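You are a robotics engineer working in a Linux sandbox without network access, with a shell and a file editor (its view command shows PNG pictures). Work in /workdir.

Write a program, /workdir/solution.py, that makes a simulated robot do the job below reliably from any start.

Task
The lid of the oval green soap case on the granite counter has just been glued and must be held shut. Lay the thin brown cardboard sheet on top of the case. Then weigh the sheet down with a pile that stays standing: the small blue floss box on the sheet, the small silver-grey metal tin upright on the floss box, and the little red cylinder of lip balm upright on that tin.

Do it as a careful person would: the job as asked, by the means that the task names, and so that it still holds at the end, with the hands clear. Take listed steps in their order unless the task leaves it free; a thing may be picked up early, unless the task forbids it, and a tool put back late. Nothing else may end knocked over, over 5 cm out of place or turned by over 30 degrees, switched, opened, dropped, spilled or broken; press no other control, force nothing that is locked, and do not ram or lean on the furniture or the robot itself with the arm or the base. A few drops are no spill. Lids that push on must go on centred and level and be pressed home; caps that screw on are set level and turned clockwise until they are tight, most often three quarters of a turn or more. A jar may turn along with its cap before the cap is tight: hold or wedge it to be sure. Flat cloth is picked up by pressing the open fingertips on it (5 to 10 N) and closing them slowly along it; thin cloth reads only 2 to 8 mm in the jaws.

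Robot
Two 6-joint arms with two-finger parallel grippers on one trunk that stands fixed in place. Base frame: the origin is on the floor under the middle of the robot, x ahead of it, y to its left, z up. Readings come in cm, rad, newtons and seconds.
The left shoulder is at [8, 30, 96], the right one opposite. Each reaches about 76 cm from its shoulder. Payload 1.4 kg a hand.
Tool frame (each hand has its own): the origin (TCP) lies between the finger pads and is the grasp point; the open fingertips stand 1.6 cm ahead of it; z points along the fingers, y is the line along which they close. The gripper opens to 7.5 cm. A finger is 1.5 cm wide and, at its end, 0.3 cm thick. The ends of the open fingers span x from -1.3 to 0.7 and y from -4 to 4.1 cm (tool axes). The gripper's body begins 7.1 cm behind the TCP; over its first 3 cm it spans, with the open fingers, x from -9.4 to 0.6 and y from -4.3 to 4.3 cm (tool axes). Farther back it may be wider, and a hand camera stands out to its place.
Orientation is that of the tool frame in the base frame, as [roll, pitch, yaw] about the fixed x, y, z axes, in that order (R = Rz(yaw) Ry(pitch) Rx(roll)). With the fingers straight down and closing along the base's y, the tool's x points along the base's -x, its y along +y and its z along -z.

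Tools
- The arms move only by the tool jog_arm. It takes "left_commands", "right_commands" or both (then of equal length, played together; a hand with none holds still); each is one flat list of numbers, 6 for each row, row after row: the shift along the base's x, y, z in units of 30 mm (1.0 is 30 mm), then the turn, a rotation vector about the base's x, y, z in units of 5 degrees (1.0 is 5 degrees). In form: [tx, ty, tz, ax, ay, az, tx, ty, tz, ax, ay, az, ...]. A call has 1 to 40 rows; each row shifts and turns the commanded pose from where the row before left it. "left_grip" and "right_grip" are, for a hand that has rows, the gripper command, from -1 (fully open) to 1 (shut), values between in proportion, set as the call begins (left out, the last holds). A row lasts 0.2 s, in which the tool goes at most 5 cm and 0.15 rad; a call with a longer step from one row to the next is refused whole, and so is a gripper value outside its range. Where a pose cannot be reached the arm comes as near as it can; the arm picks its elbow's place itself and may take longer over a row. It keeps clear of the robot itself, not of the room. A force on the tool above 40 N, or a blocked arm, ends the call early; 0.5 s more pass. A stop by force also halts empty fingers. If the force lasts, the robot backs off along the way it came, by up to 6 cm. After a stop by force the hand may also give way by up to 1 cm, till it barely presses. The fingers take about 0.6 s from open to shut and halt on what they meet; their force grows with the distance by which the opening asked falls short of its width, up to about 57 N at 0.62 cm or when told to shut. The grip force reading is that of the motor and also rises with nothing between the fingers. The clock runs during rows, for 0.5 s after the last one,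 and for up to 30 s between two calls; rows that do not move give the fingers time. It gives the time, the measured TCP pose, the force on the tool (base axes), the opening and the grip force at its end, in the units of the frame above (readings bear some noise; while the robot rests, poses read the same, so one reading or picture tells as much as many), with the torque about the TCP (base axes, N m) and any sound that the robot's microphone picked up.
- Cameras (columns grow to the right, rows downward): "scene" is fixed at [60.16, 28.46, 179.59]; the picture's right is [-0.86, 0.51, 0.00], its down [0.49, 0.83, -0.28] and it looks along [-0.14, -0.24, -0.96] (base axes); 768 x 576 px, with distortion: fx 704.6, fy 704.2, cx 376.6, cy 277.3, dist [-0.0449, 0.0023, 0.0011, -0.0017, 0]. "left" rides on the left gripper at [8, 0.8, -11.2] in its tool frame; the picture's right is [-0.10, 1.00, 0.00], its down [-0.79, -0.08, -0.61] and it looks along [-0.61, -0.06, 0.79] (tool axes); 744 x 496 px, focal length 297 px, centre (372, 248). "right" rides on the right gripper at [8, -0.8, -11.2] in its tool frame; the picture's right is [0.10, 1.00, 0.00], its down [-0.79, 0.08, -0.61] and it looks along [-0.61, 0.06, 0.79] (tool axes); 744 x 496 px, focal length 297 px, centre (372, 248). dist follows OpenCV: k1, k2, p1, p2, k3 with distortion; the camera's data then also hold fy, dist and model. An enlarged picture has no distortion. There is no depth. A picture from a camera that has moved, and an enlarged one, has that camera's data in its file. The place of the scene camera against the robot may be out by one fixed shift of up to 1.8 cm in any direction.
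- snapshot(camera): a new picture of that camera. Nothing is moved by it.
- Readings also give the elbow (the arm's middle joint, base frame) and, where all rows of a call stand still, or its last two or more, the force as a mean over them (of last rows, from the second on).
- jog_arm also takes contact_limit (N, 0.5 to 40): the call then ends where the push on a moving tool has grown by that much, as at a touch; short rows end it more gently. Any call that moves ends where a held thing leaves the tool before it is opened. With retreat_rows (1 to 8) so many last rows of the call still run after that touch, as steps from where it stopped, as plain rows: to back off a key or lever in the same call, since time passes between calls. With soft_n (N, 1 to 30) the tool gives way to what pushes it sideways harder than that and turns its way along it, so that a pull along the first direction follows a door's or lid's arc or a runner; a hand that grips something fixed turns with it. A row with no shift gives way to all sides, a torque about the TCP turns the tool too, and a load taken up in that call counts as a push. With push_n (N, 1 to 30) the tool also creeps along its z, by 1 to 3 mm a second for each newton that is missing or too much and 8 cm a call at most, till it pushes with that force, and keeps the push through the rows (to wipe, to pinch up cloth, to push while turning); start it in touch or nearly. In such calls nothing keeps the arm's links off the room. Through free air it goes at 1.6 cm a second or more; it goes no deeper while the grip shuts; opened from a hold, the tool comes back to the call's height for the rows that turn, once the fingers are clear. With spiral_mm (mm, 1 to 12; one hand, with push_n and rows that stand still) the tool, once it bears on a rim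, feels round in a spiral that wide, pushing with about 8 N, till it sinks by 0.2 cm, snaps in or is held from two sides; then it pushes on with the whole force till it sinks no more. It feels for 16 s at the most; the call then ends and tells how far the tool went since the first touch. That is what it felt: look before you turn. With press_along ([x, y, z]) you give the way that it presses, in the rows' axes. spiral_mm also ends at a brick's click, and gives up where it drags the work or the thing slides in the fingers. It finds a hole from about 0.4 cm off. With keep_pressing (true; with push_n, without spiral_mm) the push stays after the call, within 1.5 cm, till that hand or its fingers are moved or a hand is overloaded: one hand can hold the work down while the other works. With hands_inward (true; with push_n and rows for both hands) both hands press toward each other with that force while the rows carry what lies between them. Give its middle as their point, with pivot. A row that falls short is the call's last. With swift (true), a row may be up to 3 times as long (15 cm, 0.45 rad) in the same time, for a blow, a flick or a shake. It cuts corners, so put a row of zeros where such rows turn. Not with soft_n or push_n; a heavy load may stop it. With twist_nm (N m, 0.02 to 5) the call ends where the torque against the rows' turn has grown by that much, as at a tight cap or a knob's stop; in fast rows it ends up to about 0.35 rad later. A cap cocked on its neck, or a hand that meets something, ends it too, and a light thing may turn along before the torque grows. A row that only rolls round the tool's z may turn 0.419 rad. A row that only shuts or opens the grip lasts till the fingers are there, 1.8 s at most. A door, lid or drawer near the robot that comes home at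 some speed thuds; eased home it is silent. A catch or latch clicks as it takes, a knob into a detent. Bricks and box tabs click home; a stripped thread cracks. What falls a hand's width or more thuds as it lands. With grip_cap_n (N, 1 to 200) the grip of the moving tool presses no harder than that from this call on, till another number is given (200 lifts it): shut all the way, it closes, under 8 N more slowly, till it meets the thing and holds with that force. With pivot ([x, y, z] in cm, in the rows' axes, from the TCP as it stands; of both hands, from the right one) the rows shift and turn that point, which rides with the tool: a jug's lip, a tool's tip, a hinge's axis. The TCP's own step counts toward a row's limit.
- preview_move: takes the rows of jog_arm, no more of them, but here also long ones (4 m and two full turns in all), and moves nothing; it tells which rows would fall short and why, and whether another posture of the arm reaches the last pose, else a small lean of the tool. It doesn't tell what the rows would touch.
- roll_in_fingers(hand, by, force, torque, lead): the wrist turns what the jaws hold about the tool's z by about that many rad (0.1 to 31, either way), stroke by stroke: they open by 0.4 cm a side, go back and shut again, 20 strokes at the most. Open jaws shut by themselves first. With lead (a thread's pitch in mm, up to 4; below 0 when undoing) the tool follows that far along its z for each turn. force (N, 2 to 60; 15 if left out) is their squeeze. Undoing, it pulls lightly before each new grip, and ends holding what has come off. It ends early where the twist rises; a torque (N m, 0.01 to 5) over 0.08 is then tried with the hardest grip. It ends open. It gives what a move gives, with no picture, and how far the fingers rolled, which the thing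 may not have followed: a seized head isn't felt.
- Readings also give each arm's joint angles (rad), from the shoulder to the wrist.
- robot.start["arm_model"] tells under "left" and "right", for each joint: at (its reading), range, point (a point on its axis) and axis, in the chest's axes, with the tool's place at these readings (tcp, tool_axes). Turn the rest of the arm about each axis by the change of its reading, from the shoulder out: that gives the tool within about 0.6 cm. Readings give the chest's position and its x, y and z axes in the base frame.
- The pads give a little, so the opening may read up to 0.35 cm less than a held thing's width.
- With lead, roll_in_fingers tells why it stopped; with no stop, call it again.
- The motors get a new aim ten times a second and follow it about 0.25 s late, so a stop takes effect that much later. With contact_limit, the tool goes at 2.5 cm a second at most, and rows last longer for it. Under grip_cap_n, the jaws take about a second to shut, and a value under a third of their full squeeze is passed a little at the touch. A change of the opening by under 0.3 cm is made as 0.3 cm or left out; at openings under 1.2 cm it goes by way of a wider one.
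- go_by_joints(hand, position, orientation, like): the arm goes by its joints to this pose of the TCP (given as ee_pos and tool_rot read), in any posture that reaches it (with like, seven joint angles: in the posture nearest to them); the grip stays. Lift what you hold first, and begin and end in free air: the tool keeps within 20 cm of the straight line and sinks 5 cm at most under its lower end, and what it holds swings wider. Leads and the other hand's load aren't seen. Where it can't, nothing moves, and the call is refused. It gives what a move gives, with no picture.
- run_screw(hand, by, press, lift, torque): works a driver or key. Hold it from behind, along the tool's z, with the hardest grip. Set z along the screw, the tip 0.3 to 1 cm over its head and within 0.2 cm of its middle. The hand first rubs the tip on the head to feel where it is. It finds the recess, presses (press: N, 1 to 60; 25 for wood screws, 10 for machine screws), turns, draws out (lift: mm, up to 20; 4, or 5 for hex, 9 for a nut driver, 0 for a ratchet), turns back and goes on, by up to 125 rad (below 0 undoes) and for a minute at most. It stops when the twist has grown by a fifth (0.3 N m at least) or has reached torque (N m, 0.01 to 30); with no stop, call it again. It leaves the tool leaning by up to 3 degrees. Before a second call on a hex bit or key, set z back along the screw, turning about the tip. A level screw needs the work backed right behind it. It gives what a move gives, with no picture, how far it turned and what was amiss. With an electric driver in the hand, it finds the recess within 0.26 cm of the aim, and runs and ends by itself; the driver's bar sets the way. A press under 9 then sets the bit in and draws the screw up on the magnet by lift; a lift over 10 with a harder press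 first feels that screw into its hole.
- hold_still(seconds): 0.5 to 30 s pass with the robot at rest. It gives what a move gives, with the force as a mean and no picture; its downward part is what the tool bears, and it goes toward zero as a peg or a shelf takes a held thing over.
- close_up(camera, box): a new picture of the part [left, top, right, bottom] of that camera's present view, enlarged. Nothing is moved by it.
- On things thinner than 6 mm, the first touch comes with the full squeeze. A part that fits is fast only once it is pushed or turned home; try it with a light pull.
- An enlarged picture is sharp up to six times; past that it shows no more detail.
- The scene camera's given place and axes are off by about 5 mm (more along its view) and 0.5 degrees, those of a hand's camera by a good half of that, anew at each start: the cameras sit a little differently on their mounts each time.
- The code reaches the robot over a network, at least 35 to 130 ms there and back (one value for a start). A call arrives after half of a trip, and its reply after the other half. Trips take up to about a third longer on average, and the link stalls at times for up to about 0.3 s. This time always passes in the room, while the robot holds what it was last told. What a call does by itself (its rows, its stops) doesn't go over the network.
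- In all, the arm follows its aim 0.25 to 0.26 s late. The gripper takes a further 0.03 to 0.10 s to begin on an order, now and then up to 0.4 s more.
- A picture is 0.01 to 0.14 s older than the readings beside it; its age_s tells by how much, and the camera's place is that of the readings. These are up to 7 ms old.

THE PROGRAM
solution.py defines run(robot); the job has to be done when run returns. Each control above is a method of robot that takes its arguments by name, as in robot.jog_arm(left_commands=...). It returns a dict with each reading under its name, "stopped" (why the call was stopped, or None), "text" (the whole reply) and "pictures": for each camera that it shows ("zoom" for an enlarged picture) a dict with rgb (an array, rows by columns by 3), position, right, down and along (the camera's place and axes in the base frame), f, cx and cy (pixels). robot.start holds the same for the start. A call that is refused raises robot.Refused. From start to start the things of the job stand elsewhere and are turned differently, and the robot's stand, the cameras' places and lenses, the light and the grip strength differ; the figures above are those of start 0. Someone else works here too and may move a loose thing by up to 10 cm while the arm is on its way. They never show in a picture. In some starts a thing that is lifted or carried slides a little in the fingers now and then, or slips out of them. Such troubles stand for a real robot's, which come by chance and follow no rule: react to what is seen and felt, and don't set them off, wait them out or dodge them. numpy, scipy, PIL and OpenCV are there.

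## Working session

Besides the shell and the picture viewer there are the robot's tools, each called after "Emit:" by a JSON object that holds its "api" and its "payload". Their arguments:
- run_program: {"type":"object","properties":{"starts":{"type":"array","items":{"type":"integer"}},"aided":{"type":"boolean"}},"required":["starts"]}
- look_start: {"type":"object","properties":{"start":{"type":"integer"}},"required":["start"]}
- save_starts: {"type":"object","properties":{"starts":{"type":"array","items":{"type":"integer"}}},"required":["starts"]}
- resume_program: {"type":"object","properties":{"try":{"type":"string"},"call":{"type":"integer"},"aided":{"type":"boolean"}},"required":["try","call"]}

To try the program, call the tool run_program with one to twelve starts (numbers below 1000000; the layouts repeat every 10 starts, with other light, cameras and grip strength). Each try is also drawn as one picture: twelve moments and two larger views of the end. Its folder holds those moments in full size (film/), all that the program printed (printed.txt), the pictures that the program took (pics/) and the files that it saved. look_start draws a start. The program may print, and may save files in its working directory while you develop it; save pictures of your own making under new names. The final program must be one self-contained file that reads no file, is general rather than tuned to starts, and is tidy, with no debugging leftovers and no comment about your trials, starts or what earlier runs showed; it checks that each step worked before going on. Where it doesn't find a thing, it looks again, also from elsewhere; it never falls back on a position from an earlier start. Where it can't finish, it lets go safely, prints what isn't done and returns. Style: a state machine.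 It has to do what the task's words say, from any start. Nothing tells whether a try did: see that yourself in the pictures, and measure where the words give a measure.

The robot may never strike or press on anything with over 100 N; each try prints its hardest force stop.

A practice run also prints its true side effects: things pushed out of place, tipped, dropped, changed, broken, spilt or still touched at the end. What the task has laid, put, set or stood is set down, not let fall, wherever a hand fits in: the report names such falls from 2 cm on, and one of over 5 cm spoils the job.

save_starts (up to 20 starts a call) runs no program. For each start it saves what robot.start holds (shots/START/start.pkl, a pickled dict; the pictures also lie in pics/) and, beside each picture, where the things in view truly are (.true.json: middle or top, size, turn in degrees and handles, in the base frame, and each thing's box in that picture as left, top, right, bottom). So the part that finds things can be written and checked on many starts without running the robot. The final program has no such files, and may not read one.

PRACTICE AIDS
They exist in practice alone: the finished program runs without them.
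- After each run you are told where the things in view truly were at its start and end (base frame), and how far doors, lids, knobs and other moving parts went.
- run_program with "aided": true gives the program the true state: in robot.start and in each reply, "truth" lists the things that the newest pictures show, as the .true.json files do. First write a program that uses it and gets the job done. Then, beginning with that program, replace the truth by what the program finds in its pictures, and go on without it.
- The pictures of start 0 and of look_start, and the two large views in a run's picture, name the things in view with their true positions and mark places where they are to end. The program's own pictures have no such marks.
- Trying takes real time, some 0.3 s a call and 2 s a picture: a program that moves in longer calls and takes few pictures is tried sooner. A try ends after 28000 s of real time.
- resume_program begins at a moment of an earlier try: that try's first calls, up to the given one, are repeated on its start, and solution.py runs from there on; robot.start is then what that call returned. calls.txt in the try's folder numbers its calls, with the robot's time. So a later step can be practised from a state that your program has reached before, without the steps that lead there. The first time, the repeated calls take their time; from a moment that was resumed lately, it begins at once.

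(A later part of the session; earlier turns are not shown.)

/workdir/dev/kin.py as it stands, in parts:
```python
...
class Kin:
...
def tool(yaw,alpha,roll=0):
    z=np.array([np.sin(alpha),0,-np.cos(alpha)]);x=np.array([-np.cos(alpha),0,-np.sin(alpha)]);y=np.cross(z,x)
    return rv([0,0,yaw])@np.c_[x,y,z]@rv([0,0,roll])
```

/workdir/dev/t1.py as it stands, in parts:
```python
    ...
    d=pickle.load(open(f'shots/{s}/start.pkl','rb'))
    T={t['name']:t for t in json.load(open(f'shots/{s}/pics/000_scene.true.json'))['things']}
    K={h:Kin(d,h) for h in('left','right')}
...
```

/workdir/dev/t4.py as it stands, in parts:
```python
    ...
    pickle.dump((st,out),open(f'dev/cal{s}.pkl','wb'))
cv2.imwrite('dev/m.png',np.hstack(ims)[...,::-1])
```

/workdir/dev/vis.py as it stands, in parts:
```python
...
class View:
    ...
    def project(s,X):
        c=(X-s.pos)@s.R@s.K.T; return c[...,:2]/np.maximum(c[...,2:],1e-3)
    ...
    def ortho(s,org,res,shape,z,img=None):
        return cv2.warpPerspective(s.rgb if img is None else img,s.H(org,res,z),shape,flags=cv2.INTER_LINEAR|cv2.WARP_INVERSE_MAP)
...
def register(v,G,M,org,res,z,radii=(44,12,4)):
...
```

```bash
cd /workdir
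cat > dev/exp_grip.py <<'E'
D=np.radians
def run(robot):
    log=[]; st=robot.start; last={'r':st}
    def pose(h): r=last['r']; return np.array(r[h+'_ee_pos']),Rot.from_euler('xyz',r[h+'_tool_rot']).as_matrix()
    def move(h,p,R,**kw):
        p=np.array(p,float); p0,R0=pose(h); w=Rot.from_matrix(R@R0.T).as_rotvec()
        n=int(max(3,np.ceil(max(np.linalg.norm(p-p0)/3,np.linalg.norm(w)/.12))))
        rows=np.tile(np.r_[(p-p0)/n/3,np.degrees(w)/n/5],n)
        r=robot.jog_arm(**{h+'_commands':rows.tolist()},**kw); last['r']=r
        if 'out of reach' in r['text'] or r['stopped']: print(r['stopped'],[l for l in r['text'].split('\n') if 'reach' in l])
        return r
    p=st['pictures']['scene']
    def zoom(h,back,half):
        t,R=pose(h); X=t-R[:,2]*back-p['position']; z=X@p['along']
        u=p['cx']+p['f']*(X@p['right'])/z; v=p['cy']+p['f']*(X@p['down'])/z; k=half*p['f']/z
        log.append((h,last['r'],robot.close_up(camera='scene',box=[int(u-k),int(v-k),int(u+k),int(v+k)])['pictures']['zoom']))
    for h in ('left','right'):
        q=pose(h)[0]; move(h,[q[0]-3,q[1],98],tool(0,D(10)))
    move('left',[27,30,104],tool(0,D(35)))
    move('right',[50,-10,108],tool(D(25),D(60)))
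    for ro in(0,-90,90):
        move('right',[58,22,106] if ro==0 else [58,20,106],tool(D(45),D(90),D(ro))); zoom('right',12,18); zoom('right',4,9)
        log.append(('right',last['r'],robot.snapshot(camera='right')['pictures']['right']))
        if ro!=-90:
            move('right',*pose('right'),right_grip=1); zoom('right',4,9); log.append(('right',last['r'],robot.snapshot(camera='right')['pictures']['right'])); print(last['r']['right_grip_width'],last['r']['right_gripper_force'])
            move('right',*pose('right'),right_grip=-1)
        else: move('right',[58,20,106],tool(D(45),D(90),0))
    for g in(-.8,-.5,0,.5,.7,.9,-1):
        r=move('right',*pose('right'),right_grip=g); print(g,r['right_grip_width'],r['right_gripper_force'],r['right_ee_pos'])
    for d in ([0,0,-.2],)*5+([0,0,.2],)*5+([.2,0,0],)*4+([0,.2,0],)*4:
        r=robot.jog_arm(right_commands=list(np.r_[d,0,0,0]/3)); print(d,r['right_ee_pos'],r['right_ft_force'],r['clock'])
    pickle.dump((st,log),open('log.pkl','wb'))
E
cat dev/kin.py dev/exp_grip.py > solution.py
```

```text
(no output)
```

Emit:
{"api": "run_program", "payload": {"starts": [8]}}

```text
start 8: the program ran to its end; ended at 52 s after 50 calls; force stops 0; side effects: none; picture: runs/005_start8/film.png
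truly, at the start (base frame, cm): cardboard sheet middle [50.5, 13.2, 86.2], turned -90.0 degrees; soap box middle [62.9, 4.6, 88.0], turned -95.0 degrees; floss box middle [51.2, 34.3, 87.5], turned -21.0 degrees; small tin middle [61.1, 40.1, 89.5], turned -26.0 degrees; lip balm middle [54.0, 24.1, 89.0], turned -90.0 degrees; body lotion bottle middle [55.0, 51.0, 93.3], turned -40.0 degrees; body lotion pump middle [54.7, 50.6, 103.0], slid to -0.0 (shut 0.0, open 1.3); hand wash bottle middle [62.5, 51.2, 91.8], turned -10.0 degrees; hand wash pump middle [62.4, 50.9, 100.0], slid to -0.0 (shut 0.0, open 1.3); lid middle [69.5, -50.2, 77.7], turned -100.0 degrees; soap tub middle [73.5, 48.6, 89.0], turned -90.0 degrees; round soap cake middle [73.5, 48.6, 90.5], turned -90.0 degrees; stand mirror glass middle [61.5, -42.5, 58.5], turned to 0.0 degrees (shut -30.0, open 45.0); wooden box middle [51.5, -53.2, 55.0], turned -87.0 degrees; cleaning alcohol bottle middle [69.5, -50.2, 64.4], turned -100.0 degrees
truly, at the end (base frame, cm): cardboard sheet middle [50.5, 13.2, 86.2], turned -90.0 degrees; soap box middle [62.9, 4.6, 88.0], turned -95.0 degrees; floss box middle [51.2, 34.3, 87.5], turned -21.0 degrees; small tin middle [61.1, 40.1, 89.5], turned -26.0 degrees; lip balm middle [54.0, 24.1, 89.0], turned -90.0 degrees; body lotion pump middle [54.7, 50.6, 103.0], slid to -0.0 (shut 0.0, open 1.3); hand wash pump middle [62.4, 50.9, 100.0], slid to -0.0 (shut 0.0, open 1.3); body lotion bottle middle [55.0, 51.0, 93.3], turned -40.0 degrees; washbasin tap middle [80.7, 48.0, 107.1], turned to 0.0 degrees (shut 0.0, open 120.0); hand wash bottle middle [62.5, 51.2, 91.8], turned -10.0 degrees; round soap cake middle [73.5, 48.6, 90.5], turned -90.0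 degrees; soap tub middle [73.5, 48.6, 89.0], turned -90.0 degrees; soap sliver middle [88.0, 5.0, 86.3], turned -90.0 degrees; nail brush middle [93.2, 10.5, 88.8], turned 0.0 degrees; small brush middle [93.1, 42.3, 87.0], turned -65.0 degrees
truly, parts that move: body lotion pump slides from 0 (shut) to 13 (open) mm: -0 at the start, -0 to -0 on the way, -0 at the end; hand wash pump slides from 0 (shut) to 13 (open) mm: -0 at the start, -0 to -0 on the way, -0 at the end; stand mirror glass turns from -30 (shut) to 45 (open) degrees: 0 at the start, 0 to 0 on the way, 0 at the end; washbasin tap turns from 0 (shut) to 120 (open) degrees: 0 at the start, 0 to 0 on the way, 0 at the end
0.0 36.6
0.0 39.1
-0.8 6.79 0.0 [57.74, 19.83, 108.3]
-0.5 5.59 0.0 [57.74, 19.82, 108.3]
0 3.79 0.1 [57.75, 19.82, 108.3]
0.5 1.91 0.2 [57.76, 19.82, 108.3]
0.7 1.09 0.0 [57.76, 19.81, 108.31]
0.9 0.4 0.0 [57.77, 19.81, 108.31]
-1 7.5 0.2 [57.68, 19.92, 108.4]
[0, 0, -0.2] [57.75, 19.8, 108.3] [3.7, 3.1, 2.6] 38.3
[0, 0, -0.2] [57.77, 19.81, 108.02] [-1.8, -0.8, 0.7] 39.0
[0, 0, -0.2] [57.75, 19.8, 107.91] [0.5, 0.4, 1.2] 39.8
[0, 0, -0.2] [57.71, 19.78, 107.59] [1.1, 1.4, 1.7] 40.6
[0, 0, -0.2] [57.72, 19.79, 107.51] [-2.7, -1.2, 0.7] 41.4
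[0, 0, 0.2] [57.74, 19.78, 107.5] [-9.6, -7.0, 0.1] 42.1
[0, 0, 0.2] [57.74, 19.76, 107.54] [-1.9, -1.5, -0.3] 42.9
[0, 0, 0.2] [57.72, 19.78, 107.56] [-1.3, -1.1, -0.5] 43.7
[0, 0, 0.2] [57.73, 19.81, 107.55] [-4.7, -4.3, -1.0] 44.5
[0, 0, 0.2] [57.78, 19.76, 107.56] [-3.9, -2.3, -1.6] 45.2
[0.2, 0, 0] [57.83, 19.79, 108.03] [-9.7, -8.6, -1.3] 46.0
[0.2, 0, 0] [58.01, 19.75, 108.36] [-7.1, -5.2, -0.2] 46.8
[0.2, 0, 0] [58.2, 19.75, 108.35] [-7.2, -5.6, -0.6] 47.5
[0.2, 0, 0] [58.46, 19.72, 108.4] [-7.6, -5.5, -1.5] 48.3
[0, 0.2, 0] [58.51, 19.85, 108.37] [-10.7, -8.8, -0.7] 49.2
[0, 0.2, 0] [58.59, 20.05, 108.33] [-7.5, -5.5, 0.3] 49.9
[0, 0.2, 0] [58.64, 20.26, 108.35] [-12.0, -10.1, -0.4] 50.7
[0, 0.2, 0] [58.6, 20.3, 108.49] [-7.9, -6.1, -0.7] 51.5
```

```bash
cd /workdir; cat > dev/t6.py <<'E'
import sys; sys.path.insert(0,'dev')
from kin import *; from vis import *
st,log=pickle.load(open('runs/005_start8/log.pkl','rb'))
def tv(i,lo,hi,k):
    h,r,p=log[i]; v=View(p); t=np.array(r[h+'_ee_pos']); R=Rot.from_euler('xyz',r[h+'_tool_rot']).as_matrix()
    ax=0 if abs(R[2,1])>.7 else 1
    zs=np.arange(lo,4,1/k); us=np.arange(-hi,hi,1/k); Z,U=np.meshgrid(zs,us)
    X=t+Z[...,None]*R[:,2]+U[...,None]*R[:,ax]; uv=v.project(X).astype(np.float32)
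    im=cv2.remap((255*(v.rgb/255.)**.55).astype(np.uint8),uv[...,0],uv[...,1],cv2.INTER_LINEAR)[...,::-1].copy()
    for z in range(int(lo),4,2): 
        for u in range(-hi//2*2,hi,2): cv2.circle(im,(int((z-lo)*k),int((u+hi)*k)),2 if z*u else 3,(0,255,255) if z*u else (255,0,255),-1)
    cv2.putText(im,f'{i} {"xy"[ax]} down',(5,20),0,.6,(0,0,255),2); return im
print([(i,l[2]['f']) for i,l in enumerate(log)])
a=np.hstack([tv(0,-28,14,16),tv(5,-28,14,16),tv(8,-28,14,16)])
b=np.hstack([tv(1,-12,10,24),tv(3,-12,10,24),tv(9,-12,10,24),tv(11,-12,10,24)])
cv2.imwrite('dev/m.png',np.vstack([a,b]))
E
python3 dev/t6.py
```

```text
[(0, 1836.3), (1, 3632.4), (2, 297.2), (3, 3663.5), (4, 297.2), (5, 1867.8), (6, 3757.4), (7, 297.2), (8, 1804.7), (9, 3604.3), (10, 297.2), (11, 3604.3), (12, 297.2)]
```

View /workdir/dev/m.png

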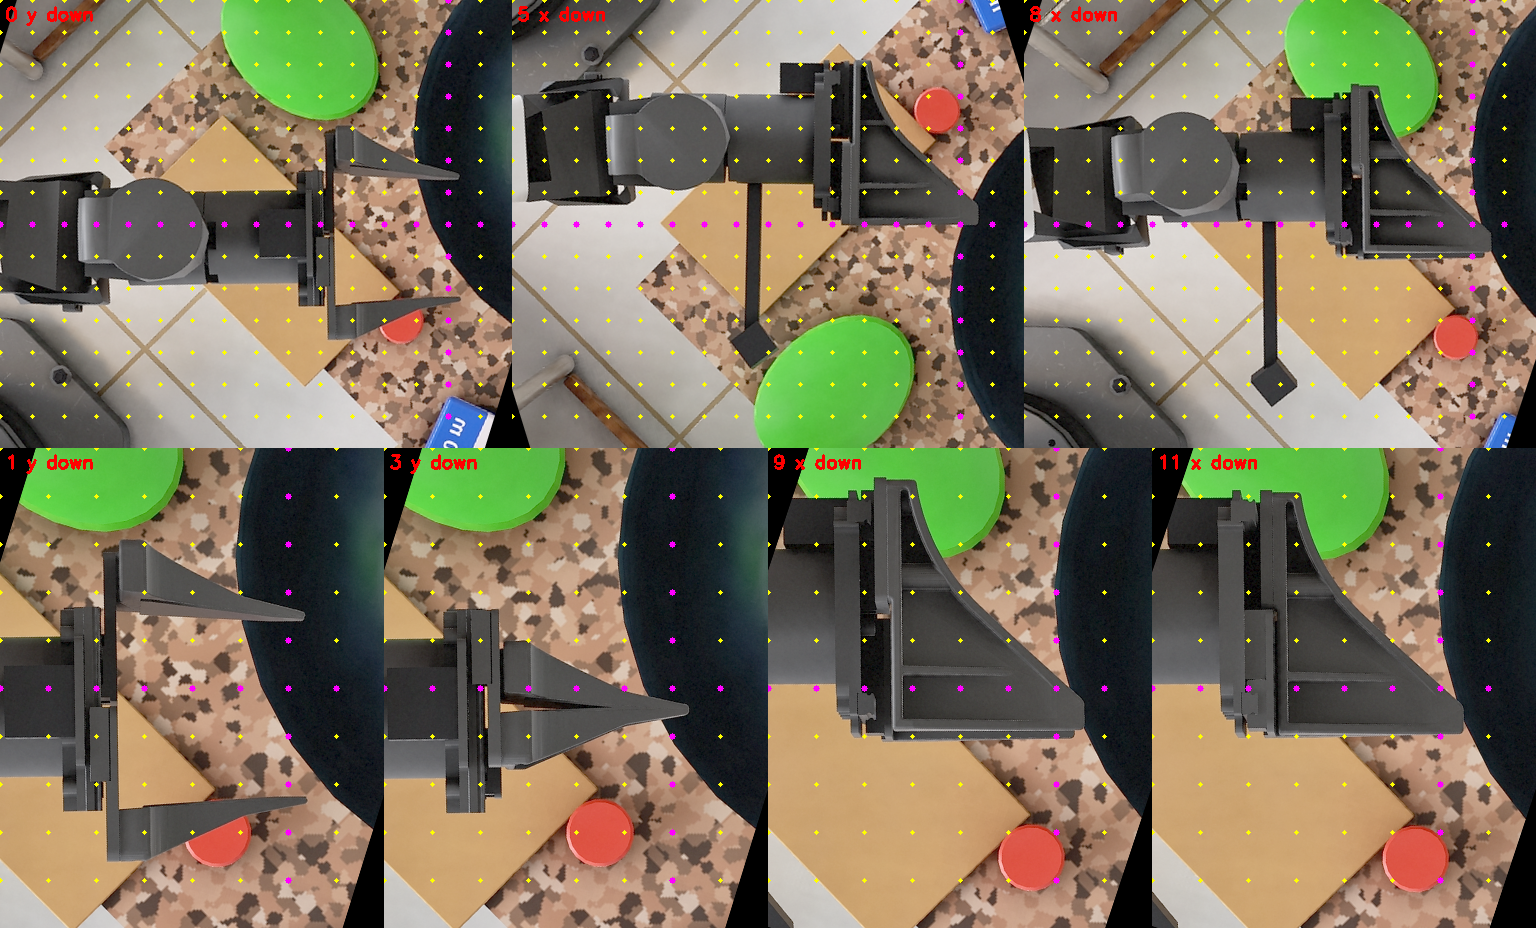

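```bash
cd /workdir
cat > dev/exp_prev.py <<'E'
D=np.radians
def run(robot):
    st=robot.start; last={'r':st}
    def pose(h): r=last['r']; return np.array(r[h+'_ee_pos']),Rot.from_euler('xyz',r[h+'_tool_rot']).as_matrix()
    def rows(h,way):
        p0,R0=pose(h); out=[]
        for p,R in way:
            p=np.array(p,float); w=Rot.from_matrix(R@R0.T).as_rotvec()
            n=int(max(1,np.ceil(max(np.linalg.norm(p-p0)/4,np.linalg.norm(w)/.14))))
            out+=np.tile(np.r_[(p-p0)/n/3,np.degrees(w)/n/5],n).tolist(); p0,R0=p,R
        return out
    last['r']=robot.jog_arm(right_commands=rows('right',[([38,-30,98],tool(0,D(10))),([40,-8,103],tool(D(30),D(60)))]))
    seen=set()
    K=Kin(st,'right')
    for ro in(-90,90):
      for a in(90,85,80,75):
        line=''
        for yaw in range(-10,100,15):
            R=tool(D(yaw),D(a),D(ro)); p=np.array([36,2,86.2+(90-a)*.17])
            r=robot.preview_move(right_commands=rows('right',[(p+[0,0,8],R),(p,R)]))
            t=r['text']; key='J' if 'at its end' in t else 'S' if 'short' in t and 'no row' not in t else '.'
            k2=''.join(c for c in t if c.isalpha())[:70]
            if k2 not in seen: seen.add(k2); print(ro,a,yaw,{k:v for k,v in r.items() if k!='text'},t[:400])
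            line+=f' {yaw}:{key}'
        print(ro,a,line)
E
cat dev/kin.py dev/exp_prev.py > solution.py
cat > dev/t7.py <<'E'
import sys; sys.path.insert(0,'dev')
from kin import *; from vis import *
ims=[]
for s in(3,8,1,6):
    v=View(pickle.load(open(f'shots/{s}/start.pkl','rb'))['pictures']['scene'])
    o=v.ortho(np.array([-20,-45]),.2,(375,450),86)
    for x in range(-20,60,10): cv2.line(o,(int((x+20)*5),0),(int((x+20)*5),450),(255,0,255) if x else (255,255,0),1)
    ims.append(o)
cv2.imwrite('dev/m.png',np.hstack(ims)[...,::-1])
E
python3 dev/t7.py
```

```text
(no output)
```

Emit:
{"api": "run_program", "payload": {"starts": [6]}}

```text
start 6: the program ran to its end; ended at 5 s after 65 calls; force stops 0; side effects: none; picture: runs/006_start6/film.png
truly, at the start (base frame, cm): cardboard sheet middle [40.5, 8.2, 86.2], turned -90.0 degrees; soap box middle [53.2, -0.1, 88.0], turned -10.0 degrees; floss box middle [47.5, 29.7, 87.5], turned 5.0 degrees; small tin middle [40.3, 27.1, 89.5], turned 84.0 degrees; lip balm middle [44.0, 19.1, 89.0], turned -90.0 degrees; body lotion bottle middle [45.0, 46.0, 93.3], turned -40.0 degrees; body lotion pump middle [44.7, 45.6, 103.0], slid to -0.0 (shut 0.0, open 1.3); hand wash bottle middle [52.5, 46.2, 91.8], turned -10.0 degrees; hand wash pump middle [52.4, 45.9, 100.0], slid to -0.0 (shut 0.0, open 1.3); lid middle [59.5, -55.2, 77.7], turned -100.0 degrees; soap tub middle [63.5, 43.6, 89.0], turned -90.0 degrees; round soap cake middle [63.5, 43.6, 90.5], turned -90.0 degrees; stand mirror glass middle [51.5, -47.5, 58.5], turned to 0.0 degrees (shut -30.0, open 45.0); cleaning alcohol bottle middle [59.5, -55.2, 64.4], turned -100.0 degrees; rag middle [81.8, -30.8, 78.6], its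 own corners [[81.1, -25.6, 76.6], [88.7, -28.6, 76.6], [78.6, -38.5, 78.6], [83.2, -34.3, 77.3]], 38% lying open; stand mirror middle [51.3, -47.5, 54.3], turned -82.0 degrees
truly, at the end (base frame, cm): cardboard sheet middle [40.5, 8.2, 86.2], turned -90.0 degrees; soap box middle [53.2, -0.1, 88.0], turned -10.0 degrees; floss box middle [47.5, 29.7, 87.5], turned 5.0 degrees; small tin middle [40.3, 27.1, 89.5], turned 84.0 degrees; lip balm middle [44.0, 19.1, 89.0], turned -90.0 degrees; body lotion bottle middle [45.0, 46.0, 93.3], turned -40.0 degrees; body lotion pump middle [44.7, 45.6, 103.0], slid to -0.0 (shut 0.0, open 1.3); hand wash bottle middle [52.5, 46.2, 91.8], turned -10.0 degrees; hand wash pump middle [52.4, 45.9, 100.0], slid to -0.0 (shut 0.0, open 1.3); soap tub middle [63.5, 43.6, 89.0], turned -90.0 degrees; round soap cake middle [63.5, 43.6, 90.5], turned -90.0 degrees; soap sliver middle [78.0, 0.0, 86.3], turned -90.0 degrees
truly, parts that move: body lotion pump slides from 0 (shut) to 13 (open) mm: -0 at the start, -0 to -0 on the way, -0 at the end; hand wash pump slides from 0 (shut) to 13 (open) mm: -0 at the start, -0 to -0 on the way, -0 at the end; stand mirror glass turns from -30 (shut) to 45 (open) degrees: 0 at the start, 0 to 0 on the way, 0 at the end
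-90 90 -10 {'stopped': None, 'right hand would fall short': "row 14 (row 14: the arm would meet the robot's body; short by 3.5 cm and 0.0 rad; no clear posture reaches the last pose from here; it does with the tool turned by [0.035, 0.175, -0.192] rad about the base axes)", 'pictures': {}} right hand would fall short: row 14 (row 14: the arm would meet the robot's body; short by 3.5 cm and 0.0 rad; no clear posture reaches the last pose from here; it does with the tool turned by [0.035, 0.175, -0.192] rad about the base axes)
-90 90 20 {'stopped': None, 'right hand would fall short': 'row 13, 14 (row 13: joint 4 at its end (1 is at the shoulder); short by 1.1 cm and 0.0 rad; no clear posture reaches the last pose from here; it does with the tool turned by [-0.07, 0.175, -0.192] rad about the base axes)', 'pictures': {}} right hand would fall short: row 13, 14 (row 13: joint 4 at its end (1 is at the shoulder); short by 1.1 cm and 0.0 rad; no clear posture reaches the last pose from here; it does with the tool turned by [-0.07, 0.175, -0.192] rad about the base axes)
-90 90  -10:S 5:S 20:J 35:J 50:J 65:J 80:J 95:J
-90 85 -10 {'stopped': None, 'every row is in reach': '', 'pictures': {}} every row is in reach
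-90 85  -10:. 5:. 20:S 35:J 50:J 65:J 80:J 95:.
-90 80  -10:. 5:. 20:. 35:. 50:. 65:. 80:. 95:.
-90 75  -10:. 5:. 20:. 35:. 50:. 65:. 80:. 95:.
90 90  -10:S 5:J 20:J 35:J 50:J 65:J 80:J 95:.
90 85  -10:. 5:. 20:J 35:J 50:J 65:J 80:. 95:.
90 80  -10:J 5:. 20:. 35:. 50:. 65:. 80:. 95:.
90 75  -10:J 5:. 20:. 35:. 50:. 65:. 80:. 95:.
```

View /workdir/dev/m.png

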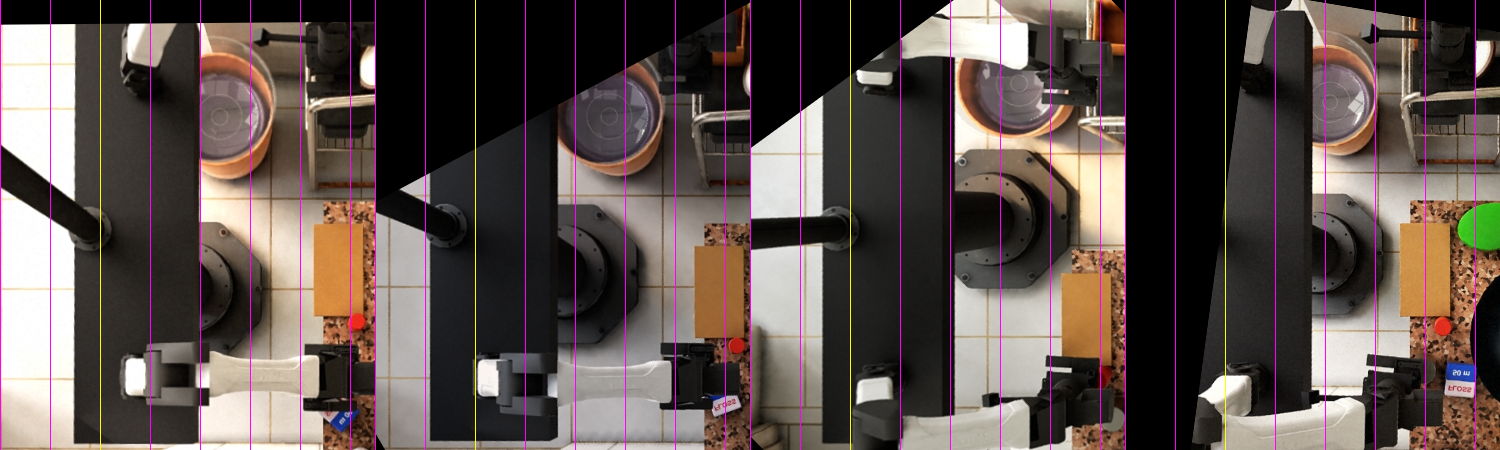

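```bash
cd /workdir
mkdir -p src; cat > src/10_shapes.py <<'E'
"""Hold the soap case's lid shut: lay the cardboard sheet on it and pile floss box, tin and lip balm on top.

Lengths are in cm and angles in rad. Places are kept in the scene camera's version of the base frame. Each hand
learns where it truly is in that frame by matching its camera's pictures to the pattern of the granite.
"""
import copy
from collections import namedtuple
from enum import Enum, auto

import cv2
import numpy as np
from scipy.optimize import least_squares
from scipy.spatial import ConvexHull
from scipy.spatial.transform import Rotation

DEG = np.pi / 180
UP = np.array([0.0, 0.0, 1.0])


# ---------------------------------------------------------------- poses and shapes

def rotation(vector):
    return Rotation.from_rotvec(vector).as_matrix()


def turn_of(matrix):
    return Rotation.from_matrix(matrix).as_rotvec()


def heading(vector):
    return np.arctan2(vector[1], vector[0])


class Pose(namedtuple("Pose", "p R")):
    """A rigid frame: origin p, axes in the columns of R."""

    def __call__(self, points):
        return np.asarray(points) @ self.R.T + self.p

    def __matmul__(self, other):
        return Pose(self(other.p), self.R @ other.R)

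    def inverse(self):
        return Pose(-self.p @ self.R, self.R.T)

    def shifted(self, shift):
        return Pose(self.p + shift, self.R)

    def twisted(self, twist):
        """Shifted by twist[:3] and turned about its own origin by twist[3:]."""
        return Pose(self.p + twist[:3], rotation(twist[3:]) @ self.R)

    def twist_to(self, other):
        return np.r_[other.p - self.p, turn_of(other.R @ self.R.T)]

    @property
    def tilt(self):
        return np.arccos(np.clip(self.R[2, 2], -1, 1))


def standing(position, yaw=0.0):
    return Pose(np.array(position, float), rotation(UP * yaw))


def aimed(position, yaw, pitch, roll=0.0):
    """Tool pose whose fingers point `pitch` up from straight down, toward `yaw`."""
    down = np.diag([-1.0, 1.0, -1.0])
    return Pose(np.array(position, float), rotation(UP * yaw) @ rotation([0, -pitch, 0]) @ down @ rotation(UP * roll))


class Solid:
    """A convex body, given by its corners."""

    def __init__(self, corners):
        self.corners = np.array(corners, float)
        self.planes = np.unique(ConvexHull(self.corners).equations.round(4), axis=0)
        self.middle = (self.corners.min(0) + self.corners.max(0)) / 2
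        self.radius = np.linalg.norm(self.corners - self.middle, axis=1).max()

    def distance(self, points):
        """Lower bound of the distance from points in the body's frame; negative inside."""
        return (points @ self.planes[:, :3].T + self.planes[:, 3]).max(-1)

    def hides(self, eye, points):
        """Whether the body lies between the eye and each point, all in the body's frame."""
        start = self.planes[:, :3] @ eye + self.planes[:, 3]
        rate = (points - eye) @ self.planes[:, :3].T
        crossing = -start / np.where(np.abs(rate) < 1e-9, 1e-9, rate)
        enter = np.where(rate < 0, crossing, 0).max(1)
        leave = np.where(rate >= 0, crossing, 1).min(1)
        return enter < leave


def block(xs, ys, zs):
    return Solid([(x, y, z) for x in xs for y in ys for z in zs])


def lathe(half_x, half_y, profile, sides=32):
    """Oval body from (relative radius, height) pairs."""
    angles = np.arange(sides) * 2 * np.pi / sides
    return Solid([(k * half_x * np.cos(a), k * half_y * np.sin(a), z) for k, z in profile for a in angles])


def bevelled_block(half_x, half_y, height, bevel):
    insets = ((0, bevel, bevel), (bevel, 0, bevel), (bevel, bevel, 0))
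    return Solid([(sx * (half_x - a), sy * (half_y - b), z) for a, b, c in insets
                  for sx in (-1, 1) for sy in (-1, 1) for z in (c, height - c)])


def can(radius, height, bevel):
    k = 1 - bevel / radius
    return lathe(radius, radius, [(k, 0), (1, bevel), (1, height - bevel), (k, height)])


# ---------------------------------------------------------------- the things of the job

def ramp(value, low, high):
    return np.clip((value - low) / (high - low), 0, 1)


def is_green(r, g, b):
    return ramp((g - np.maximum(r, b)) / (g + 15), 0.08, 0.25)


def is_blue(r, g, b):
    return ramp((b - np.maximum(r, g)) / (b + 15), 0.15, 0.38)


def is_red(r, g, b):
    return ramp((r - np.maximum(g, b)) / (r + 15), 0.42, 0.58)


def is_cardboard(r, g, b):
    yellow, orange = (g - b) / (r + 15), (r - g) / (r + 15)
    return ramp(yellow, 0.17, 0.25) * ramp(orange, 0.05, 0.12) * ramp(orange, 0.42, 0.34) * ramp(r, 50, 80)


def is_metal(r, g, b):
    top, bottom = np.maximum(np.maximum(r, g), b), np.minimum(np.minimum(r, g), b)
    return ramp((top - bottom) / (top + 30), 0.32, 0.2) * ramp(top, 215, 180) * ramp(top, 15, 35)


def is_dark(r, g, b):
    return ramp(np.maximum(np.maximum(r, g), b), 130, 90)


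# A thing's origin is the middle of its foot. `period` is the turn after which it looks the same (0: round).
Thing = namedtuple("Thing", "name solid size colour period")

CASE = Thing("soap case", lathe(6.45, 4.6, [(0.66, 0), (0.93, 1), (1, 2.35), (0.95, 3.35), (0.63, 4)]),
             (12.9, 9.2, 4.0), is_green, np.pi)
SHEET = Thing("cardboard sheet", block((-9.25, 9.25), (-5, 5), (0, 0.4)), (18.5, 10.0, 0.4), is_cardboard, np.pi)
FLOSS = Thing("floss box", bevelled_block(2.9, 3.1, 3.0, 0.2), (5.8, 6.2, 3.0), is_blue, np.pi)
TIN = Thing("tin", can(2.4, 7.0, 0.15), (4.8, 4.8, 7.0), is_metal, 0)
BALM = Thing("lip balm", can(1.6, 6.0, 0.15), (3.2, 3.2, 6.0), is_red, 0)
PILE = (CASE, SHEET, FLOSS, TIN, BALM)


E
cat > src/20_vision.py <<'E'
# ---------------------------------------------------------------- pictures

class View:
    """A picture, without distortion, and the pose of the camera that took it."""

    def __init__(self, picture):
        axes = Rotation.from_matrix(np.c_[picture["right"], picture["down"], picture["along"]]).as_matrix()
        self.pose = Pose(np.array(picture["position"], float), axes)
        self.K = np.array([[picture["f"], 0, picture["cx"] - 0.5],
                           [0, picture.get("fy", picture["f"]), picture["cy"] - 0.5], [0, 0, 1]])
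        self.rgb = np.ascontiguousarray(picture["rgb"])
        if np.any(picture.get("dist", 0)):
            self.rgb = cv2.undistort(self.rgb, self.K, np.array(picture["dist"], float))
        self.size = self.rgb.shape[1::-1]
        self.smooth = cv2.GaussianBlur(self.rgb.astype(np.float32), (0, 0), 0.7)
        self.colours = {}

    def colour(self, test):
        if test not in self.colours:
            self.colours[test] = test(*cv2.split(self.smooth)).astype(np.float32)
        return self.colours[test]

    def project(self, points):
        seen = (points - self.pose.p) @ self.pose.R @ self.K.T
        return seen[..., :2] / np.maximum(seen[..., 2:], 1.0)

    def shows(self, pixels, border=3):
        return np.all((pixels > border) & (pixels < np.array(self.size) - 1 - border), axis=-1)

    def rays(self, pixels):
        return (pixels - self.K[:2, 2]) / np.diag(self.K)[:2] @ self.pose.R[:, :2].T + self.pose.R[:, 2]

    def on_level(self, pixels, z):
        rays = self.rays(pixels)
        return self.pose.p + rays * ((z - self.pose.p[2]) / rays[:, 2:])


def sample(image, pixels):
    """Image values at a two-dimensional array of pixels."""
    pixels = pixels.astype(np.float32)
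    return cv2.remap(image, pixels[..., 0], pixels[..., 1], cv2.INTER_LINEAR, borderMode=cv2.BORDER_REPLICATE)


def hidden(view, points, blockers):
    out = ~view.shows(view.project(points))
    for solid, pose in blockers:
        local = pose.inverse()
        out |= solid.hides(local(view.pose.p), local(points))
    return out


def outline(view, solid, pose, count=140):
    """Evenly spaced points of a body's outline in a view, with their outward directions in the picture."""
    corners = pose(solid.corners)
    pixels = view.project(corners)
    order = cv2.convexHull(pixels.astype(np.float32), returnPoints=False)[:, 0]
    corners, pixels = corners[order], pixels[order]
    edges = np.roll(pixels, -1, 0) - pixels
    lengths = np.linalg.norm(edges, axis=1) + 1e-9
    ends = np.cumsum(lengths)
    along = (np.arange(count) + 0.5) * ends[-1] / count
    k = np.searchsorted(ends, along)
    share = 1 - (ends[k] - along) / lengths[k]
    points = corners[k] + share[:, None] * (np.roll(corners, -1, 0) - corners)[k]
    return points, (edges[:, ::-1] * [1, -1] / lengths[:, None])[k]


def edge_profiles(view, colour, pixels, normals, offsets):
    """How much each place along each normal looks like the edge of something of that colour."""
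    at = pixels[:, None] + offsets[:, None] * normals[:, None]
    across = normals[:, None]
    along = across[..., ::-1] * [1, -1]
    step = sum(sample(view.smooth, at + 0.7 * across + k * along) - sample(view.smooth, at - 0.7 * across + k * along)
               for k in (-1.2, 0, 1.2)) / 3
    strength = np.linalg.norm(step, axis=-1)
    inside, outside = (sample(view.colour(colour), at + k * across) for k in (-2.5, 2.5))
    return strength, strength / (strength + 20) * (0.2 + 0.8 * inside) * (1 - 0.7 * outside)


def coverage(view, thing, pose, blockers=()):
    """Share of the thing's colour on the visible part of its silhouette, and the share of it that is visible."""
    rim, _ = outline(view, thing.solid, pose, 40)
    middle = pose(thing.solid.middle)
    points = np.concatenate([middle + k * (rim - middle) for k in (0.25, 0.5, 0.7, 0.85)])
    visible = ~hidden(view, points, blockers)
    if not visible.any():
        return 0.0, 0.0
    return sample(view.colour(thing.colour), view.project(points[visible])[None]).mean(), visible.mean()


Fit = namedtuple("Fit", "pose edge colour visible")


def freedom(shift, turn=(0, 0, 0), axes=np.eye(3)):
    """Twists, as columns, by which a pose is uncertain: so much along and about each of the given axes."""
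    twists = np.kron(np.eye(2), axes) * np.r_[shift, turn]
    return twists[:, np.any(twists, axis=0)]


def fit_outline(thing, guess, views, free):
    """Move a thing, within about 2.5 times `free`, until its outline lies on its edges in all views.

    `views` holds pairs of a view and the (solid, pose) pairs that may hide the thing in it.
    """
    rng = np.random.default_rng(0)
    amount, edge = np.zeros(free.shape[1]), 0.0
    for stage, scope in enumerate((2.5, 0.8, 0, 0, 0)):
        pose = guess.twisted(free @ amount)
        rates, parts = [], []
        for view, blockers in views:
            points, normals = outline(view, thing.solid, pose)
            visible = ~hidden(view, points, blockers)
            points, normals = points[visible], normals[visible]
            if len(points):
                pixels = view.project(points)
                moved = points + 0.01 * (free[:3].T[:, None] + np.cross(free[3:].T[:, None], points - pose.p))
                rates.append(100 * np.einsum("kni,ni->nk", view.project(moved) - pixels, normals))
                parts.append((view, thing.colour, pixels, normals))
        if sum(map(len, rates)) < 15:
            return Fit(guess, 0.0, 0.0, 0.0)
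        rates = np.concatenate(rates)
        reach = np.ceil(min(80, 2.5 + scope * np.linalg.norm(rates, axis=1).max()))
        offsets = np.arange(-reach, reach + 0.1, 0.5)
        strength, score = (np.concatenate(x) for x in zip(*(edge_profiles(*part, offsets) for part in parts)))
        rows = np.arange(len(rates))
        if scope:
            amount += best_shift(score, rates, reach, scope, amount, rng)
            continue
        peak = np.clip(score.argmax(1), 2, len(offsets) - 3)
        around = peak[:, None] + np.arange(-2, 3)
        near = strength[rows[:, None], around]
        near = near - near.min(1, keepdims=True) + 1e-6
        target = (near * offsets[around]).sum(1) / near.sum(1)
        found, change = score[rows, peak], np.zeros_like(amount)
        for _ in range(4):
            weight = found / (1 + (target - rates @ change) ** 2 / 0.5)
            change = np.linalg.solve(rates.T * weight @ rates + np.eye(len(amount)), rates.T * weight @ target - amount)
        amount += change
        edge = np.mean((found > 0.15) & (np.abs(target - rates @ change) < 1.2))
    pose = guess.twisted(free @ amount)
    colour, visible = np.array([coverage(view, thing, pose, blockers) for view, blockers in views]).T
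    return Fit(pose, edge, colour @ visible / max(visible.sum(), 1e-6), visible.max())


def best_shift(score, rates, reach, scope, amount, rng):
    """Random search, narrowing round the best trials, for the step that puts most outline points on edges."""
    rows, size = np.arange(len(rates)), rates.shape[1]
    trials = rng.uniform(-scope, scope, (3000, size))
    for blur in (0.25, 0.12, 0.05, 0.02):
        width = np.clip(blur * reach, 1.0, 8.0)
        soft = cv2.GaussianBlur(cv2.dilate(score, np.ones((1, int(width) | 1))), (0, 1), width)
        index = np.clip(np.rint(2 * (trials @ rates.T + reach)).astype(int), 0, score.shape[1] - 1)
        merit = soft[rows, index].mean(1) - 0.002 * ((trials + amount) ** 2).sum(1)
        best = trials[np.argsort(-merit)[:40]]
        trials = np.repeat(best, 40, 0) + rng.normal(0, 0.6 * blur * scope, (1600, size))
        trials[:40] = best
    return best[0]


def contrast(view, thing, pose):
    """Share of the thing's colour within its silhouette, less that in a band round it."""
    hull = cv2.convexHull(view.project(pose(thing.solid.corners)).astype(np.float32))[:, 0]
    band = max(2, int(0.8 * view.K[0, 0] / np.linalg.norm(pose.p - view.pose.p)))
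    low = np.maximum(hull.min(0).astype(int) - band, 0)
    high = np.minimum(hull.max(0).astype(int) + band + 1, view.size)
    if np.any(high - low < 3):
        return -1.0
    inside = np.zeros((high - low)[::-1], np.uint8)
    cv2.fillConvexPoly(inside, np.rint(4 * (hull - low)).astype(np.int32), 1, shift=2)
    ring = cv2.dilate(inside, np.ones((2 * band + 1,) * 2, np.uint8)) - inside
    patch = view.colour(thing.colour)[low[1]:high[1], low[0]:high[0]]
    return (patch * inside).sum() / max(cv2.contourArea(hull), inside.sum(), 1) - cv2.mean(patch, ring)[0]


def candidates(view, thing, spots, rest, period, count=3):
    """The best few poses of a thing that rests as `rest` does, turned about the vertical, at one of `spots`."""
    pixels = view.project(spots + UP * rest(thing.solid.middle)[2])
    scale = view.K[0, 0] / np.median(np.linalg.norm(spots - view.pose.p, axis=1))
    spread = [cv2.GaussianBlur(view.colour(thing.colour), (0, 0), k * min(thing.size[:2]) * scale) for k in (0.25, 0.7)]
    inner, outer = (sample(image, pixels[None])[0] for image in spread)
    promise = np.where(view.shows(pixels), inner - 0.6 * outer, -1)
    spots = spots[np.argsort(-promise)[:150]]
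    yaws = np.arange(0, period, 15 * DEG) if period else [0.0]
    poses = [standing(spot, yaw) @ rest for spot in spots for yaw in yaws]
    out = []
    for merit, k in sorted(((contrast(view, thing, pose), k) for k, pose in enumerate(poses)), reverse=True):
        if merit < 0.15 or len(out) == count:
            break
        if all(np.linalg.norm(poses[k].p - other.p) > 3 for other in out):
            out.append(poses[k])
    return out


E
cat > dev/t8.py <<'E'
import sys,time,pickle,json
exec(open('src/10_shapes.py').read()+open('src/20_vision.py').read())
np.set_printoptions(precision=2,suppress=True,linewidth=170)
N={'soap case':'soap box','tin':'small tin'}
for s in map(int,sys.argv[1:]):
    d=pickle.load(open(f'shots/{s}/start.pkl','rb')); T={t['name']:t for t in json.load(open(f'shots/{s}/pics/000_scene.true.json'))['things']}
    v=View(d['pictures']['scene']); S=T['cardboard sheet']['centre']
    spots=np.array([(x,y,86) for x in np.arange(S[0]-5,S[0]+30,.7) for y in np.arange(S[1]-15,S[1]+42,.7)])
    line=f'{s}:'; t0=time.time(); e0=None
    for th in PILE:
        t=T[N.get(th.name,th.name)]; res=[]
        for c in candidates(v,th,spots,standing([0,0,0]),th.period):
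            f=fit_outline(th,c,[(v,[])],freedom((.5,.5,0),(0,0,.1*(th.period>0)))); res.append((contrast(v,th,f.pose),f))
        res.sort(key=lambda r:-r[0]-r[1].edge)
        if not res: line+=' NONE'; continue
        m,f=res[0]; e=f.pose.p[:2]-t['centre'][:2]
        if e0 is None: e0=e
        line+=f" | {e-e0 if th is not CASE else e} {(np.degrees(heading(f.pose.R[:,0]))-t['yaw']+90)%180-90 if th.period else 0:.0f} m{m:.2f} e{f.edge:.2f}"+(f" ({res[1][0]:.1f},{res[1][1].edge:.1f})" if len(res)>1 else '')
    print(line.replace('0.','.'),round(time.time()-t0,1))
E
python3 dev/t8.py $(seq 0 19)
```

```text
0: | [ 1.76 -.38] 1 m.94 e.99 (.5,.2) | [ .02 -.13] 0 m.84 e.80 (.5,.5) | [-3.32 -.43] -89 m.44 e.36 (.1,.2) | [-.38 -.14] 0 m.90 e.79 (.4,.3) | [-.18 -.06] 0 m.91 e1.00 1.0
1: | [1.66 .56] -1 m.97 e.82 (.4,.3) | [.12 .  ] -0 m.73 e.76 (.5,.6) | [-.17  .07] 89 m.46 e.73 (.3,.3) | [-3.08 -1.7 ] 0 m.50 e.27 (.4,.4) | [ .26 -.22] 0 m.68 e.59 0.9
2: | [.78 .99] 1 m.97 e1.00 (.5,.2) | [-.04  .07] -0 m.84 e.96 (.5,.6) | [ .11 -2.83] 1 m.51 e.53 (.5,.5) | [-.    .14] 0 m.63 e.57 (.4,.3) | [-.01 -.  ] 0 m.89 e.79 1.0
3: | [2.02 .71] -0 m.96 e.99 (.6,.3) | [ .1  -.02] -0 m.78 e.83 (.6,.6) | [ .15 -.13] 89 m.32 e.44 (.2,.3) | [-4.73 -6.47] 0 m.50 e.36 (.4,.3) | [-.06  .01] 0 m.86 e.94 (.2,.5) 0.9
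4: | [.86 .64] 1 m.94 e.75 (.4,.2) | [.04 .07] -0 m.92 e.82 (.7,.5) | [.41 .  ] 1 m.43 e.74 (.4,.3) | [ 7.4  21.68] 0 m.43 e.61 (.5,.5) | [ .26 -.13] 0 m.93 e.91 1.0
5: | [-.9   .59] -4 m.88 e.61 (.5,.3) | [ .1  -.13] 0 m.94 e.92 (.6,.6) | [-.04 -.35] 0 m.44 e.73 (.4,.4) | [-.98  .97] 0 m.65 e.53 (.5,.6) | [ .14 -.31] 0 m.91 e.90 1.0
6: | [-.46  .63] 1 m.95 e.94 (.5,.3) | [-.12  .05] -0 m.80 e.95 (.5,.6) | [-.17  .28] 2 m.42 e.76 (.5,.4) | [ 16.03 -34.2 ] 0 m.44 e.38 (.4,.4) | [-.1   .13] 0 m.86 e.84 1.0
7: | [-2.56  .69] -1 m.97 e.74 (.5,.3) | [.  .1] -1 m.94 e.99 (.6,.5) | [ .14 -.25] 88 m.53 e.49 (.3,.3) | [11.8  19.66] 0 m.42 e.74 (.4,.4) | [ .16 -.02] 0 m.91 e.90 1.0
8: | [-1.84  .13] 0 m.96 e.96 (.4,.3) | [ .12 -.08] -0 m.89 e.94 (.6,.5) | [29.    5.22] -55 m.52 e.24 (.3,.3) | [.27 .49] 0 m.75 e.49 (.4,.4) | [ .03 -.14] 0 m.88 e.95 (.2,.3) 0.9
9: | [-1.05  .04] -1 m.97 e.98 (.5,.3) | [.15 .12] -1 m.71 e.94 (.5,.6) | [ .07 -2.92] 90 m.47 e.38 (.3,.3) | [ 4.17 19.24] 0 m.55 e.70 (.6,.5) | [ .22 -.03] 0 m.85 e.81 (.2,.3) 1.0
10: | [-.62 -.66] -1 m.91 e.96 (.5,.3) | [-.07  .07] -0 m.69 e.92 (.5,.6) | [-.34  .07] 89 m.44 e.51 (.2,.3) | [-2.77 15.95] 0 m.34 e.42 (.5,.2) | [-.14  .09] 0 m.86 e.87 1.1
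11: | [-.51  1.16] 0 m.97 e.99 (.5,.4) | [-.09  .03] -0 m.82 e.78 (.8,.7) | [-.2   .42] -90 m.47 e.69 (.2,.3) | [-.17  .07] 0 m.36 e.31 (.4,.2) | [.09 .02] 0 m.73 e.61 1.0
12: | [ .43 -.43] 2 m.97 e1.00 (.5,.3) | [-.12 -.11] -0 m.88 e1.00 (.6,.6) | [-.1  -3.06] 2 m.51 e.50 (.5,.4) | [ 2.96 17.84] 0 m.46 e.75 (.5,.6) | [-.1  -.17] 0 m.86 e.81 1.0
13: | [-.7  -.84] -3 m.93 e.79 (.4,.2) | [.2  .05] -0 m.92 e.84 (.5,.6) | [ .43 -.19] -88 m.33 e.44 (.5,.2) | [ .99 1.63] 0 m.69 e.91 (.8,.7) | [.19 .01] 0 m.90 e.77 0.9
14: | [ 2.3  -.25] 2 m.89 e1.00 (.5,.3) | [-.1   .19] -0 m.57 e.76 (.5,.6) | [-3.    .88] 90 m.41 e.38 (.2,.2) | [-.19  .37] 0 m.63 e.76 (.4,.4) | [-.11  .29] 0 m.41 e.52 (.2,.4) 0.9
15: | [ .15 -1.48] -1 m.88 e.99 (.5,.3) | [-.1   .19] -0 m.73 e.87 (.5,.6) | [.11 .42] 90 m.38 e.39 (.3,.3) | [-.06  .2 ] 0 m.77 e.62 (.4,.3) | [-.06  .21] 0 m.86 e.99 0.9
16: | [1.99 .17] 0 m.97 e.89 (.5,.3) | [-.03  .06] -0 m.72 e.94 (.4,.5) | [-.1  -.02] -89 m.48 e.34 (.3,.3) | [ 4.66 19.35] 0 m.43 e.61 (.3,.3) | [.06 .05] 0 m.88 e.74 1.0
17: | [.66 .4 ] 0 m.95 e.93 (.5,.3) | [.   .09] -0 m.91 e.99 (.6,.6) | [.1  .01] 86 m.55 e.46 (.5,.4) | [.06 .04] 0 m.44 e.54 (.3,.6) | [ .09 -.01] 0 m.91 e.83 (.4,.3) 1.0
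18: | [-1.04  1.25] 1 m.97 e.83 (.4,.3) | [ .08 -.1 ] -0 m.90 e.95 (.6,.5) | [28.97  5.38] -52 m.51 e.21 (.2,.2) | [-.13 -.29] 0 m.79 e.58 (.4,.4) | [ .   -.23] 0 m.89 e.97 0.9
19: | [ .37 -1.87] 0 m.88 e.99 (.5,.3) | [-.13  .13] -0 m.88 e.91 (.6,.5) | [-.12  .38] 0 m.45 e.97 (.5,.4) | [-.62  .19] 0 m.84 e.61 (.3,.6) | [-.09  .27] 0 m.91 e.96 1.0
```

```bash
cd /workdir; cat > dev/t9.py <<'E'
import sys,time,pickle,json
exec(open('src/10_shapes.py').read()+open('src/20_vision.py').read())
rows=[[],[],[],[]]
for s in (0,2,4,5,7,9,10,12,14,15,17,19):
    d=pickle.load(open(f'shots/{s}/start.pkl','rb')); T={t['name']:t for t in json.load(open(f'shots/{s}/pics/000_scene.true.json'))['things']}
    im=d['pictures']['scene']['rgb']
    for k,(n,f) in enumerate((('small tin',is_metal),('floss box',is_blue))):
        b=T[n]['box']; c=((b[0]+b[2])/2,(b[1]+b[3])/2); p=cv2.getRectSubPix(im,(84,84),c)
        rows[2*k].append(cv2.resize(p,(128,128),interpolation=cv2.INTER_CUBIC))
        m=f(*cv2.split(cv2.GaussianBlur(p.astype(np.float32),(0,0),.7))); rows[2*k+1].append(cv2.resize(np.dstack([m*255]*3).astype(np.uint8),(128,128)))
cv2.imwrite('dev/m.png',np.vstack([np.hstack(r) for r in rows])[...,::-1])
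E
python3 dev/t9.py
```

```text
(no output)
```

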